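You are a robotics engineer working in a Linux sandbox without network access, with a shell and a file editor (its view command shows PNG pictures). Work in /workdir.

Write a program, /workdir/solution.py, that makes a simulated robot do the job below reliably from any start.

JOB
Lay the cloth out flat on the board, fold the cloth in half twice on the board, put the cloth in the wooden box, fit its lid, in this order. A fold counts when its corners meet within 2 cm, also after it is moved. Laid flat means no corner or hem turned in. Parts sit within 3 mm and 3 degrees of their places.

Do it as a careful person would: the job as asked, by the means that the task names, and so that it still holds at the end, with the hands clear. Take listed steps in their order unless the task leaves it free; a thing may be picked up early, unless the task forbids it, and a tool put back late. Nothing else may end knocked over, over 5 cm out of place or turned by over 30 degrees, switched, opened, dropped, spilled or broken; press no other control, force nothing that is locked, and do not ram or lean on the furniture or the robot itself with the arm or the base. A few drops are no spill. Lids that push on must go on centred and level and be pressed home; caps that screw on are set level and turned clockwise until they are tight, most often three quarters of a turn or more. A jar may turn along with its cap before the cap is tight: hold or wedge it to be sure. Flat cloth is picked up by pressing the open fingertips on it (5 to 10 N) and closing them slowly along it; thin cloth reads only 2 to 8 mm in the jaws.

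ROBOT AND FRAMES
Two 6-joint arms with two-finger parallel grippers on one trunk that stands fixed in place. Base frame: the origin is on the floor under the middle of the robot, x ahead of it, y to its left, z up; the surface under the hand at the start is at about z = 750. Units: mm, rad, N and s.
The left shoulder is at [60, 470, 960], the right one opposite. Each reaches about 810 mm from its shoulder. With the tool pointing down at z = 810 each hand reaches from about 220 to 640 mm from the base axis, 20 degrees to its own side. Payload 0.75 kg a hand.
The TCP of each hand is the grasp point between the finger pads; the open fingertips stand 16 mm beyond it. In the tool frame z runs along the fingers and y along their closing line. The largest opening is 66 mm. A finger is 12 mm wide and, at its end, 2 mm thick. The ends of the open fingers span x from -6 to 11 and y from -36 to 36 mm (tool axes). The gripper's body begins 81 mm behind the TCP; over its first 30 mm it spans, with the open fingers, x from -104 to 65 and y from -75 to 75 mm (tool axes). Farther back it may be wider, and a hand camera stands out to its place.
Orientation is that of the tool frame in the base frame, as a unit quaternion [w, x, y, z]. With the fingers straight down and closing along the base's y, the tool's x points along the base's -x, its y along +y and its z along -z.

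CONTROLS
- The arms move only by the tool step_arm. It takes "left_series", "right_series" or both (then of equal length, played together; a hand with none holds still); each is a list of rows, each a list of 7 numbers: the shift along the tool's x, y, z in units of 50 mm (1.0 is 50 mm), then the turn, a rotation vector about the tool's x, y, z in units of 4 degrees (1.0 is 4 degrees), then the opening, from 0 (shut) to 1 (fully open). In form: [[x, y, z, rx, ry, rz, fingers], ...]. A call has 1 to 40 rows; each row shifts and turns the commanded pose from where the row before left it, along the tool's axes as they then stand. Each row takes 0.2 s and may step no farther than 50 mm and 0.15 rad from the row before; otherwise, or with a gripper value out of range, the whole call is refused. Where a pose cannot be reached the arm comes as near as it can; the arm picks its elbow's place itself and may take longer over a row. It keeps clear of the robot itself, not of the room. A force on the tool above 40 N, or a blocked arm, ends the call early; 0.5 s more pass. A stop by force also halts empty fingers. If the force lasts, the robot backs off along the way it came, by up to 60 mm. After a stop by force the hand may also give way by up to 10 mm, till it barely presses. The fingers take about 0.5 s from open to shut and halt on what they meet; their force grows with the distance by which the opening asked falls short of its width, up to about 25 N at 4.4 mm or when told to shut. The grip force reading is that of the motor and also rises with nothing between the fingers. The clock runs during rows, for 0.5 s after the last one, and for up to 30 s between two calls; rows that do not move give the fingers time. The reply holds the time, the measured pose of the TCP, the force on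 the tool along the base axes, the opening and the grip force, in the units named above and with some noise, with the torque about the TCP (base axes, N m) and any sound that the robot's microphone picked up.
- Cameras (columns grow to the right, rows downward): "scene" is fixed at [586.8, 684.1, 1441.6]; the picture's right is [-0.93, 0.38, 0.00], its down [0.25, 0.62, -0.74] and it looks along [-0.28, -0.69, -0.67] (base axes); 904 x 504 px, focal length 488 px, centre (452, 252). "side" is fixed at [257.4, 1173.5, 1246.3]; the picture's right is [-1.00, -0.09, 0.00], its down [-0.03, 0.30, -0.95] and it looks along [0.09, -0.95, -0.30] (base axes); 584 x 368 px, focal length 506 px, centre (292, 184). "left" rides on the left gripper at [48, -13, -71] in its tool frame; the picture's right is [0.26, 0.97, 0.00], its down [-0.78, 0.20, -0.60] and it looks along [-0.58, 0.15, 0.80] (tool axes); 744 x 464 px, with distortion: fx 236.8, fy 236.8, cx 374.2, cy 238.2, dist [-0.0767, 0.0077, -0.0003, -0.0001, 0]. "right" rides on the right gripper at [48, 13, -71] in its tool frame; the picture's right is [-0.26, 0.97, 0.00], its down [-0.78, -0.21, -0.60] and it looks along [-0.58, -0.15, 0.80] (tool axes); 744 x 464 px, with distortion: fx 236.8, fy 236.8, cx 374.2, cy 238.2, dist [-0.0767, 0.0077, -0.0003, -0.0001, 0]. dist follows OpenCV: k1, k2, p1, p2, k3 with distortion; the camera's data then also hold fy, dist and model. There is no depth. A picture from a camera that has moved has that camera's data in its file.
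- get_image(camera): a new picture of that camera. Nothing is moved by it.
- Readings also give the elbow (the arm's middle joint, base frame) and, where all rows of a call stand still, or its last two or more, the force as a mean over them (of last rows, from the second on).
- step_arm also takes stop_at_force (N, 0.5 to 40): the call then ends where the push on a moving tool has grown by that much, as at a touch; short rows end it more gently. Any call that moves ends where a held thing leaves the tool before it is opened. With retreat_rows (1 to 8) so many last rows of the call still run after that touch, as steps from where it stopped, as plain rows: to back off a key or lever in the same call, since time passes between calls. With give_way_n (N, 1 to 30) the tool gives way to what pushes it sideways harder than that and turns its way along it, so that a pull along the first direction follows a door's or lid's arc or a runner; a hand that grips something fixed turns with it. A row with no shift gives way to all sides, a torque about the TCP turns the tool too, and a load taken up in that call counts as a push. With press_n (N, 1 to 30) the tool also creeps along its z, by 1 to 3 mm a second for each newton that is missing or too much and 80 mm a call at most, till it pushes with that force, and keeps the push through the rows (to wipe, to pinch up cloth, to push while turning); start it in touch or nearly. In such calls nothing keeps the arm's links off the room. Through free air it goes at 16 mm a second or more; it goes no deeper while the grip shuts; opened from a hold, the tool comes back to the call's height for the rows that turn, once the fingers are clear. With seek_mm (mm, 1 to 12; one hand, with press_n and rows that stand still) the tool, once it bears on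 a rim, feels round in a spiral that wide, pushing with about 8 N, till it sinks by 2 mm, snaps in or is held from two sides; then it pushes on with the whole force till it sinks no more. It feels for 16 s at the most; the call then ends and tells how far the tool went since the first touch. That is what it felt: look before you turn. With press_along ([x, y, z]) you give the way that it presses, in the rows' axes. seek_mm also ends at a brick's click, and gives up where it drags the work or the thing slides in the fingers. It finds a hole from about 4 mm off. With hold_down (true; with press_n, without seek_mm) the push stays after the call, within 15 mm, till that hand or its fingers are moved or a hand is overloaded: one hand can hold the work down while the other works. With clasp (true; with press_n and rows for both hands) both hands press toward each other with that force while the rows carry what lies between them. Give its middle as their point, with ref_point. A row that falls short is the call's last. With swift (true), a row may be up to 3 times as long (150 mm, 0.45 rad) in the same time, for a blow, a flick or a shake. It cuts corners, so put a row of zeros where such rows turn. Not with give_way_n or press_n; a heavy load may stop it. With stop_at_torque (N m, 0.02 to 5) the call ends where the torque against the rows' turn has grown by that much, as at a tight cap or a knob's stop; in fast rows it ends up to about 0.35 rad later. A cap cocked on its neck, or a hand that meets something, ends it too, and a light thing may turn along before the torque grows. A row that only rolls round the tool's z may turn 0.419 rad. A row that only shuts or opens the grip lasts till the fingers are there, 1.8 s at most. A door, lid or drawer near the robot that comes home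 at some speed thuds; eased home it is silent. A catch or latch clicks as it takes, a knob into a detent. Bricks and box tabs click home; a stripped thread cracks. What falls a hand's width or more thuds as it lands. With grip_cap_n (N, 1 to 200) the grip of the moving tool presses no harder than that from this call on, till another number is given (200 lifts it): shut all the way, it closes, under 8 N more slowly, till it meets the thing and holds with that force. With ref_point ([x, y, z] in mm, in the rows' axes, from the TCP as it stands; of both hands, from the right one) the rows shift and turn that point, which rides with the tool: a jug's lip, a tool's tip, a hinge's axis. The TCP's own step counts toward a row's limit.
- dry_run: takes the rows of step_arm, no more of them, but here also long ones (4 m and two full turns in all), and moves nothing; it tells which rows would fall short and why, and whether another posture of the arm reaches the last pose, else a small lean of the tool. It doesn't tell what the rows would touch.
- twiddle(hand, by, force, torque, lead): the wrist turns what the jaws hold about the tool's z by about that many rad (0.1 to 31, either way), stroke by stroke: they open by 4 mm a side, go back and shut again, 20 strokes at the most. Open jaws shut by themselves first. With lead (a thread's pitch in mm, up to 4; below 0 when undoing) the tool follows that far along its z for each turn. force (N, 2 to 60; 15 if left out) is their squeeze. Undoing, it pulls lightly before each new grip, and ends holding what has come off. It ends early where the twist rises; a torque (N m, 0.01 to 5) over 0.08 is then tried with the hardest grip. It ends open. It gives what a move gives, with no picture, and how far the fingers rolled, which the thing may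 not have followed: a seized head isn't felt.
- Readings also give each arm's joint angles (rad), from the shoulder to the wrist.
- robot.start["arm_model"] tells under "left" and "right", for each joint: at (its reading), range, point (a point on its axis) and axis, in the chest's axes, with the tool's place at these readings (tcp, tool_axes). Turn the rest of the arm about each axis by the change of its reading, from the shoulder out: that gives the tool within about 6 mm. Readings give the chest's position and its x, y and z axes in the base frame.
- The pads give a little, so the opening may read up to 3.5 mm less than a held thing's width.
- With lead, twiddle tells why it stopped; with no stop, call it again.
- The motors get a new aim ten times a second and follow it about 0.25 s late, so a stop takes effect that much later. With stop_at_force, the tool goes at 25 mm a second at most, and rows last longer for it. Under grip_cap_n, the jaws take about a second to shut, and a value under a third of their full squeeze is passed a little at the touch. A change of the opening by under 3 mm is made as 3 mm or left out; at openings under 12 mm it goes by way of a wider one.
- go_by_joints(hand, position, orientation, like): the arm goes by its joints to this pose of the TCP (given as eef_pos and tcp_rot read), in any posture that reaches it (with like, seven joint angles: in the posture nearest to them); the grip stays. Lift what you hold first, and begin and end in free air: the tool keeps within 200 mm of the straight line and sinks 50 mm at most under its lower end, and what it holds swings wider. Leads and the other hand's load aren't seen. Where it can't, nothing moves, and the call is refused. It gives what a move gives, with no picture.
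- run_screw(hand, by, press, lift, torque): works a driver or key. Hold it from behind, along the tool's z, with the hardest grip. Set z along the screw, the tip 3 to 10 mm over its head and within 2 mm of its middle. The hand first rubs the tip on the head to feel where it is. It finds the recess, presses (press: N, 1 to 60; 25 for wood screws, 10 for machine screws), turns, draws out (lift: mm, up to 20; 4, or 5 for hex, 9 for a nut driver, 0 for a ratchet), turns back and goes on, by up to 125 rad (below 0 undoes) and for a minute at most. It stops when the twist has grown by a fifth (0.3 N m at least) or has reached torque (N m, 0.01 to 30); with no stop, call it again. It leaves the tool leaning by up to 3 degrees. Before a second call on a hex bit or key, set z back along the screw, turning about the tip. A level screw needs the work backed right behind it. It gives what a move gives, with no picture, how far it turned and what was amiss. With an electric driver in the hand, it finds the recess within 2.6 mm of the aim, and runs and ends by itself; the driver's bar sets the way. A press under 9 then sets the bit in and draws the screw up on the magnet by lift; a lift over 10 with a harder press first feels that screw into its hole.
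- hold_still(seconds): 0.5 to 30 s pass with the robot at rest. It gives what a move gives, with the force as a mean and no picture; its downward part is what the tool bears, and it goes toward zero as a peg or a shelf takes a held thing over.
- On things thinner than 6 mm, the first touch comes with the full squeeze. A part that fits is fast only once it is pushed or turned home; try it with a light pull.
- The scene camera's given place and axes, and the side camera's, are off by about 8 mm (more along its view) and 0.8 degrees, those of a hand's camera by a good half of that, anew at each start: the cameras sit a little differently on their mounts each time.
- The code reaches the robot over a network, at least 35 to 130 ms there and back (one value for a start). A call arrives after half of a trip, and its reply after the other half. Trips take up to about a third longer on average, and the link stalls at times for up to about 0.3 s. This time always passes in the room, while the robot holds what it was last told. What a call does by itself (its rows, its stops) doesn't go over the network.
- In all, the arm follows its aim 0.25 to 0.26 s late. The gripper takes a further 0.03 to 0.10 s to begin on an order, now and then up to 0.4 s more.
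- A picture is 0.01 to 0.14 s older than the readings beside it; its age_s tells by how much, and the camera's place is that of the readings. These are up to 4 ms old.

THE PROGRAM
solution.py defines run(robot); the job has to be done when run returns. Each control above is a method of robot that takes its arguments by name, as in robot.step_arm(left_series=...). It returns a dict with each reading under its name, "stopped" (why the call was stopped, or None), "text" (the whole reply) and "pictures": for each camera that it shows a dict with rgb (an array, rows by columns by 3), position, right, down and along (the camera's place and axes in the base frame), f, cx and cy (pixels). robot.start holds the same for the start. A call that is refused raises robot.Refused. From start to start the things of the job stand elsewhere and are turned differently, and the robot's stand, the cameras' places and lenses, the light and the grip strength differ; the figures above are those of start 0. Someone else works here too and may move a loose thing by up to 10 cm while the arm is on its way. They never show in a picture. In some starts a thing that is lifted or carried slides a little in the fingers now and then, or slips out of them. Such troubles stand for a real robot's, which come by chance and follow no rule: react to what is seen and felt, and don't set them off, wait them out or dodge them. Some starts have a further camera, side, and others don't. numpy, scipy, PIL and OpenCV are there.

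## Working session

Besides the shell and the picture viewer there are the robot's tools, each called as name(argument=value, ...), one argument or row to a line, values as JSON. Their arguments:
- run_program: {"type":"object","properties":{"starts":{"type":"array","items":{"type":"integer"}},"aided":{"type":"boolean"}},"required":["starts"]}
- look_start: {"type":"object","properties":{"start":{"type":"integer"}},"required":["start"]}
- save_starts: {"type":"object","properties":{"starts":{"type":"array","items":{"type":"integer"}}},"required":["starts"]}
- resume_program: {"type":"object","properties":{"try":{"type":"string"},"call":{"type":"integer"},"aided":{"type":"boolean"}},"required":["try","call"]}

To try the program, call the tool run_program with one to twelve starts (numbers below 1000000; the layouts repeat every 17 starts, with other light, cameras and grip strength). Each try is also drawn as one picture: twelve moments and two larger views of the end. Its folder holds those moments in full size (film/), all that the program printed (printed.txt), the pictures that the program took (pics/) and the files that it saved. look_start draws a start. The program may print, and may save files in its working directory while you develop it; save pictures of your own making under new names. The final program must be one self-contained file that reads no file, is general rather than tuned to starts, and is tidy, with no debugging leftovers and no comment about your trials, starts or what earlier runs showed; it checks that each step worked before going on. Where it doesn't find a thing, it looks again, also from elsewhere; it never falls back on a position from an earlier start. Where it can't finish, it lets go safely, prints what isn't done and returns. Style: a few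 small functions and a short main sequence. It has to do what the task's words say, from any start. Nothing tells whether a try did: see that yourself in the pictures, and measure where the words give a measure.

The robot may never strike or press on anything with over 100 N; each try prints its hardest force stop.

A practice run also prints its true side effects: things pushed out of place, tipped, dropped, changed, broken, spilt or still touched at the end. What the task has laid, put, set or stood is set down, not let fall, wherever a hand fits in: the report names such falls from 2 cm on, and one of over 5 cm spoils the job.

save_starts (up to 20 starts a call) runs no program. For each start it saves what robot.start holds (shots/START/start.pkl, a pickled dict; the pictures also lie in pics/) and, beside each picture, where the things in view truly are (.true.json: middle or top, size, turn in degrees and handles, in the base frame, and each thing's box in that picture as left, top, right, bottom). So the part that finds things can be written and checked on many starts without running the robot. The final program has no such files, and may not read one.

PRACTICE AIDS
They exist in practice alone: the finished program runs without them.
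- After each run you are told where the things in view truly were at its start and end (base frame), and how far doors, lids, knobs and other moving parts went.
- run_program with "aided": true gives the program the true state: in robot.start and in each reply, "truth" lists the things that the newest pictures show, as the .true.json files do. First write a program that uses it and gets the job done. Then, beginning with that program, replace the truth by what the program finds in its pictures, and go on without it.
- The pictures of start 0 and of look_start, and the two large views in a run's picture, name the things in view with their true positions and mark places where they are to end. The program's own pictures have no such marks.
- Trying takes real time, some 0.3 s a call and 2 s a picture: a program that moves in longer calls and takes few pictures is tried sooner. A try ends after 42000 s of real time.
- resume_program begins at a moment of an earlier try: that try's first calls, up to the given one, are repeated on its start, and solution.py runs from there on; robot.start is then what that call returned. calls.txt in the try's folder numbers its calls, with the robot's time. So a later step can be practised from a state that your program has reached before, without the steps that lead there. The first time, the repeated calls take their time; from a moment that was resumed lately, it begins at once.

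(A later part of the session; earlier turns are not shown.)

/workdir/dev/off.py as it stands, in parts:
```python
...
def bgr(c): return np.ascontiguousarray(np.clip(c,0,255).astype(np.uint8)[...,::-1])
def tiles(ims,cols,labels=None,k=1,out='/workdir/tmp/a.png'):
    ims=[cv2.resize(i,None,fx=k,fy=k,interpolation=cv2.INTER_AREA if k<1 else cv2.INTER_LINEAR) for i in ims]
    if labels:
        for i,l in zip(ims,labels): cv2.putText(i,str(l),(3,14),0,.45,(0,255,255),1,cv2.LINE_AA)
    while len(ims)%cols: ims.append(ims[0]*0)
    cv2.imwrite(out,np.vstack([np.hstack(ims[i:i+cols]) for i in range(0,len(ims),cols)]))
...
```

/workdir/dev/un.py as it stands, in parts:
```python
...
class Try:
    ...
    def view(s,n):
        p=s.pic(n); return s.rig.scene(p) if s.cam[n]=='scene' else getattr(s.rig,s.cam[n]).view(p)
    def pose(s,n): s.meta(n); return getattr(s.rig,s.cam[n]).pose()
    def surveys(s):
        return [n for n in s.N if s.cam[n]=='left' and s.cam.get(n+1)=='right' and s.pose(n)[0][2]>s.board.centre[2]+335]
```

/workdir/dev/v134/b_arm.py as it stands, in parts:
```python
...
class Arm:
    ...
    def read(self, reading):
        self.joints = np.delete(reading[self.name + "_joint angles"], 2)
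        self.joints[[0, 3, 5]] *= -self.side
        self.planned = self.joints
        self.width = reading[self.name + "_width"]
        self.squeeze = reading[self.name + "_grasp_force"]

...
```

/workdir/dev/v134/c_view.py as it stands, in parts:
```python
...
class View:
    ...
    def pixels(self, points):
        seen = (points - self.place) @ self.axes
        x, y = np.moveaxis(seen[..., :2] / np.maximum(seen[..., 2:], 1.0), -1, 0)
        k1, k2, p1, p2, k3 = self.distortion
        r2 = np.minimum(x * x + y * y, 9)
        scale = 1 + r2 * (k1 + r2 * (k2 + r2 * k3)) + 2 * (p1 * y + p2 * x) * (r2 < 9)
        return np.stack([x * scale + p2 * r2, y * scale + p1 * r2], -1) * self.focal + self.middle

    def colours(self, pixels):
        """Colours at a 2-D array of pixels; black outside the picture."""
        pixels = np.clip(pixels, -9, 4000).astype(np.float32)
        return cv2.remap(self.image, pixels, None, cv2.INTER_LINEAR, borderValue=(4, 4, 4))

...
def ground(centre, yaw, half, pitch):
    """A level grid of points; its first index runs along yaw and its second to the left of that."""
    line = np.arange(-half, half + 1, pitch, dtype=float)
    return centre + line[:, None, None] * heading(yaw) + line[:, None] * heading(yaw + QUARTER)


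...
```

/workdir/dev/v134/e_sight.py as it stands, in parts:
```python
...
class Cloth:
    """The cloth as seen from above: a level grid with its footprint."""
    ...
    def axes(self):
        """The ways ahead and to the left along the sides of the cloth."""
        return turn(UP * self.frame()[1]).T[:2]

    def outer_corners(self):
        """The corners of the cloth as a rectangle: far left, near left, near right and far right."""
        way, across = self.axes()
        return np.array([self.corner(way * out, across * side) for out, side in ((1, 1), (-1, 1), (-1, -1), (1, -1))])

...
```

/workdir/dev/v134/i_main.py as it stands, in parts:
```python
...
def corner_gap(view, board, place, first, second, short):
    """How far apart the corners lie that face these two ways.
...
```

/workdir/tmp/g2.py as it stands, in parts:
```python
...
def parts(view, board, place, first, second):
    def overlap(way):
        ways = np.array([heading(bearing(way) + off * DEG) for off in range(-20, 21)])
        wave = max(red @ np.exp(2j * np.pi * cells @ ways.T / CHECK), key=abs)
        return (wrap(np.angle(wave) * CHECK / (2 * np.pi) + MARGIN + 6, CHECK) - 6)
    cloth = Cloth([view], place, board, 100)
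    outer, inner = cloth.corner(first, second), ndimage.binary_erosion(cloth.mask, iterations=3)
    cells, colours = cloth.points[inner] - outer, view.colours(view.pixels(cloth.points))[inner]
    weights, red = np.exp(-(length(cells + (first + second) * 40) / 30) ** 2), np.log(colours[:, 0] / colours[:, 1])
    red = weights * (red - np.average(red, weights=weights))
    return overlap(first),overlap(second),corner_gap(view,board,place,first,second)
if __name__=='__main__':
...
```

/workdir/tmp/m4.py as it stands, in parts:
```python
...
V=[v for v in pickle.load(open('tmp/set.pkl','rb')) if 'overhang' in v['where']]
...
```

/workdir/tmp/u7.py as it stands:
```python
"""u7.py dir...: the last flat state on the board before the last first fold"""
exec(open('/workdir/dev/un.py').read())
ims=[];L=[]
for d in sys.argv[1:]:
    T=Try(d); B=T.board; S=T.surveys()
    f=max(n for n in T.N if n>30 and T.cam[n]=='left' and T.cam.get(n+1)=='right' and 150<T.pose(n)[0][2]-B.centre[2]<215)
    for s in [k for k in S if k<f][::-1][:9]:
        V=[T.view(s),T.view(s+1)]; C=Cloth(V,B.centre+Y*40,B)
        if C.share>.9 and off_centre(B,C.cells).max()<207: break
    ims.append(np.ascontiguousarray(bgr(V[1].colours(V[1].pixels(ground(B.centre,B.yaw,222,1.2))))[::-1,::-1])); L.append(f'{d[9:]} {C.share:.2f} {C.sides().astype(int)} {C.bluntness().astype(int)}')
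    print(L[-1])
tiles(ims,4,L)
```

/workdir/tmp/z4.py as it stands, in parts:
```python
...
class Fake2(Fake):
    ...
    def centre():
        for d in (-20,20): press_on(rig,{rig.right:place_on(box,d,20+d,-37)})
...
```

```bash
cd /workdir && sed -i 's/corner_gap(view,board,place,first,second)$/corner_gap(view,board,place,first,second,8)/' tmp/g2.py && python tmp/u7.py 134_start{111..122} > /dev/null && cp tmp/a.png tmp/flat.png && cat > tmp/u8.py <<'EOF'
exec(open('/workdir/dev/un.py').read())
ims=[];L=[]
for d in sys.argv[1:]:
    T=Try(d); B=T.board; S=T.surveys()
    U=[n for n in T.N if n>30 and T.cam[n]=='left' and 150<T.pose(n)[0][2]-B.centre[2]<215]
    for n in U[-2:]:
        s=max(k for k in S if k<n); V=[T.view(s),T.view(s+1)]; C=Cloth(V,B.centre+Y*60,B); way,ac=C.axes(); two=T.cam.get(n+1)=='right'
        g=[int(corner_gap(T.view(n+k),B,C.outer_corners()[3*k],way,ac*(1-2*k),8)) for k in range(1+two)]
        ims.append(np.ascontiguousarray(bgr(V[0].colours(V[0].pixels(ground(B.centre+Y*20,B.yaw,230,1.9))))[::-1,::-1])); L.append(f'{d[9:]} gap {g}'); print(L[-1],end='; ')
tiles(ims,6,L)
EOF
python tmp/u8.py 134_start{111..122}
```

```text
111 gap [5, 3]; 111 gap [9]; 112 gap [9, 3]; 112 gap [8]; 113 gap [4, 3]; 113 gap [3]; 114 gap [17, 12]; 114 gap [18]; 115 gap [8, 2]; 115 gap [11]; 116 gap [9, 9]; 116 gap [3]; 117 gap [13, 5]; 117 gap [9]; 118 gap [6, 7]; 118 gap [5]; 119 gap [7, 5]; 119 gap [11]; 120 gap [4, 4]; 120 gap [12]; 121 gap [5, 2]; 121 gap [9]; 122 gap [11, 7]; 122 gap [8]; 
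```

View /workdir/tmp/flat.png

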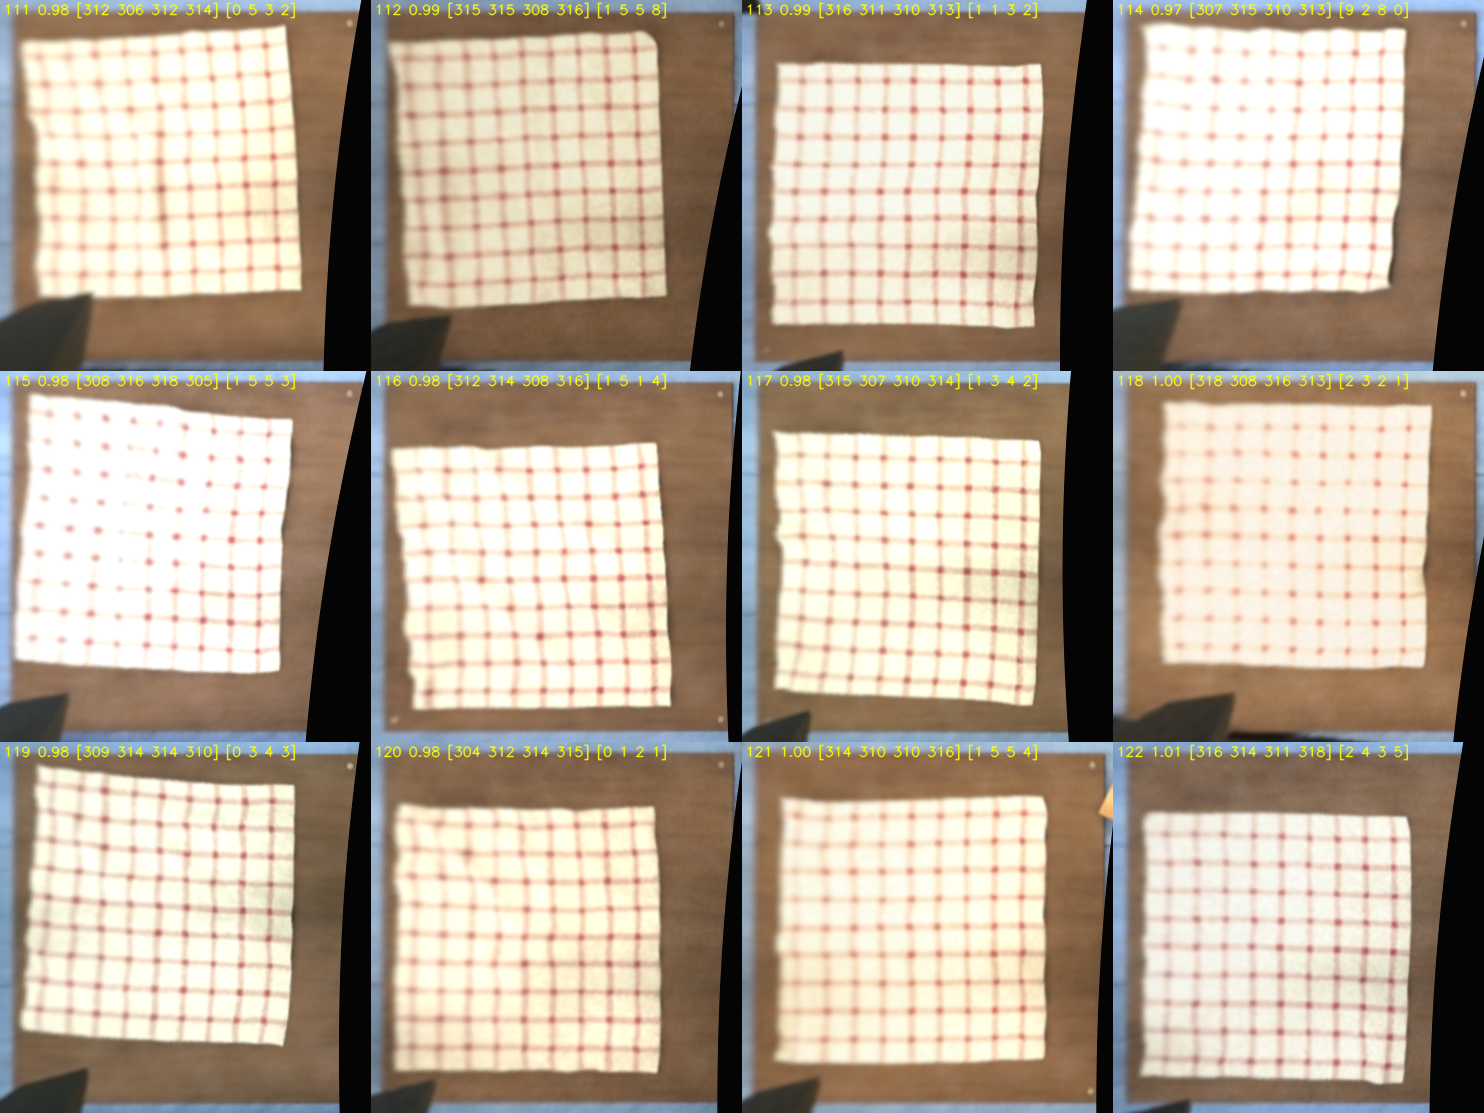

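View /workdir/tmp/a.png

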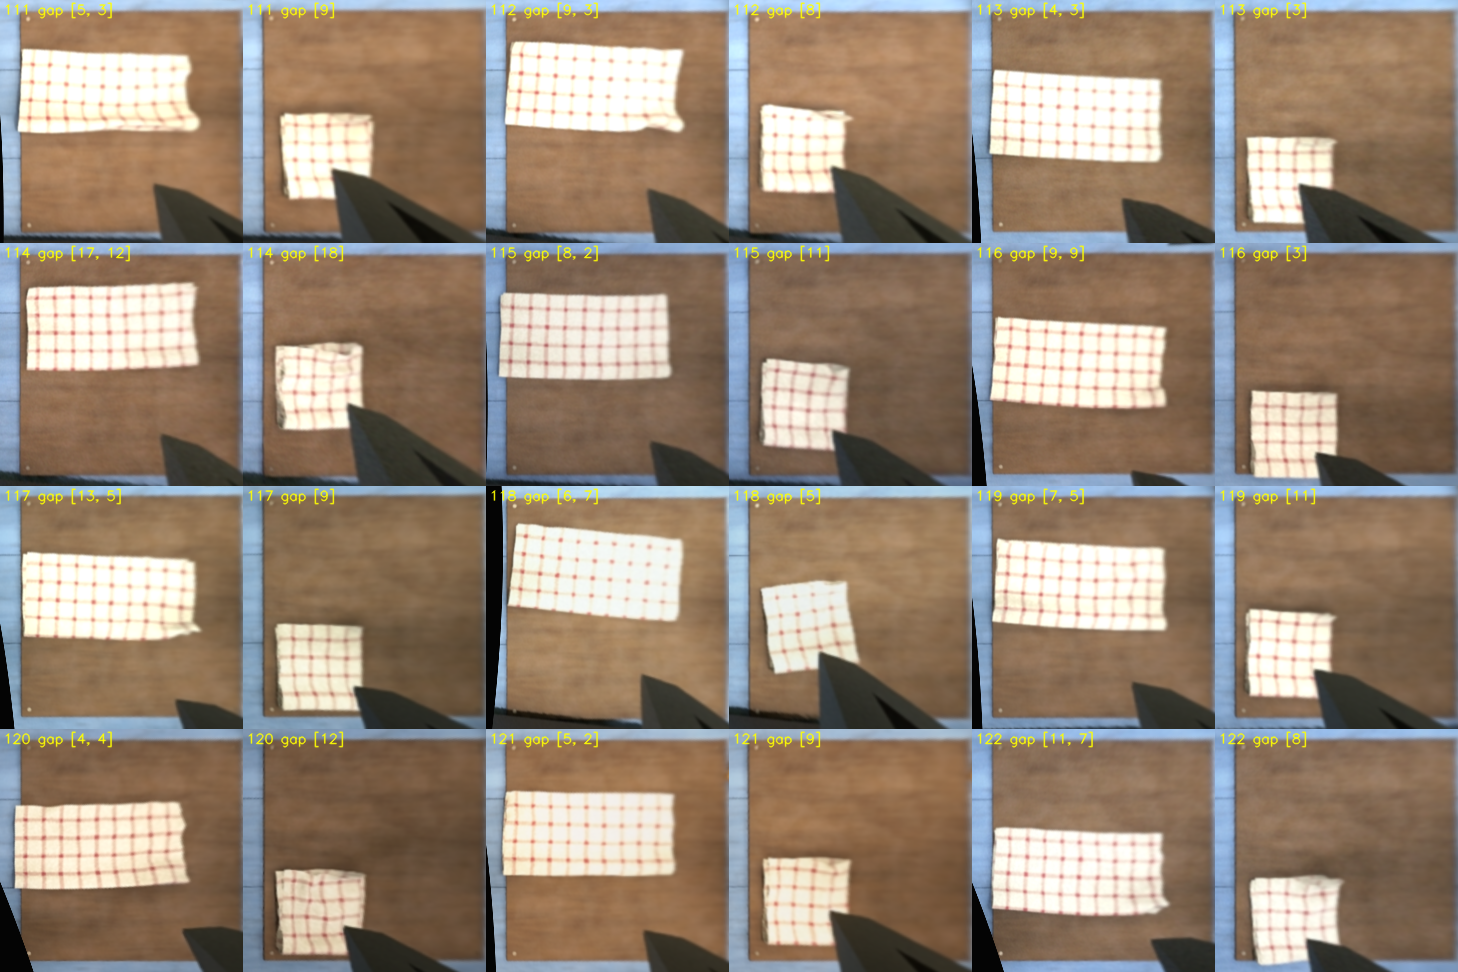

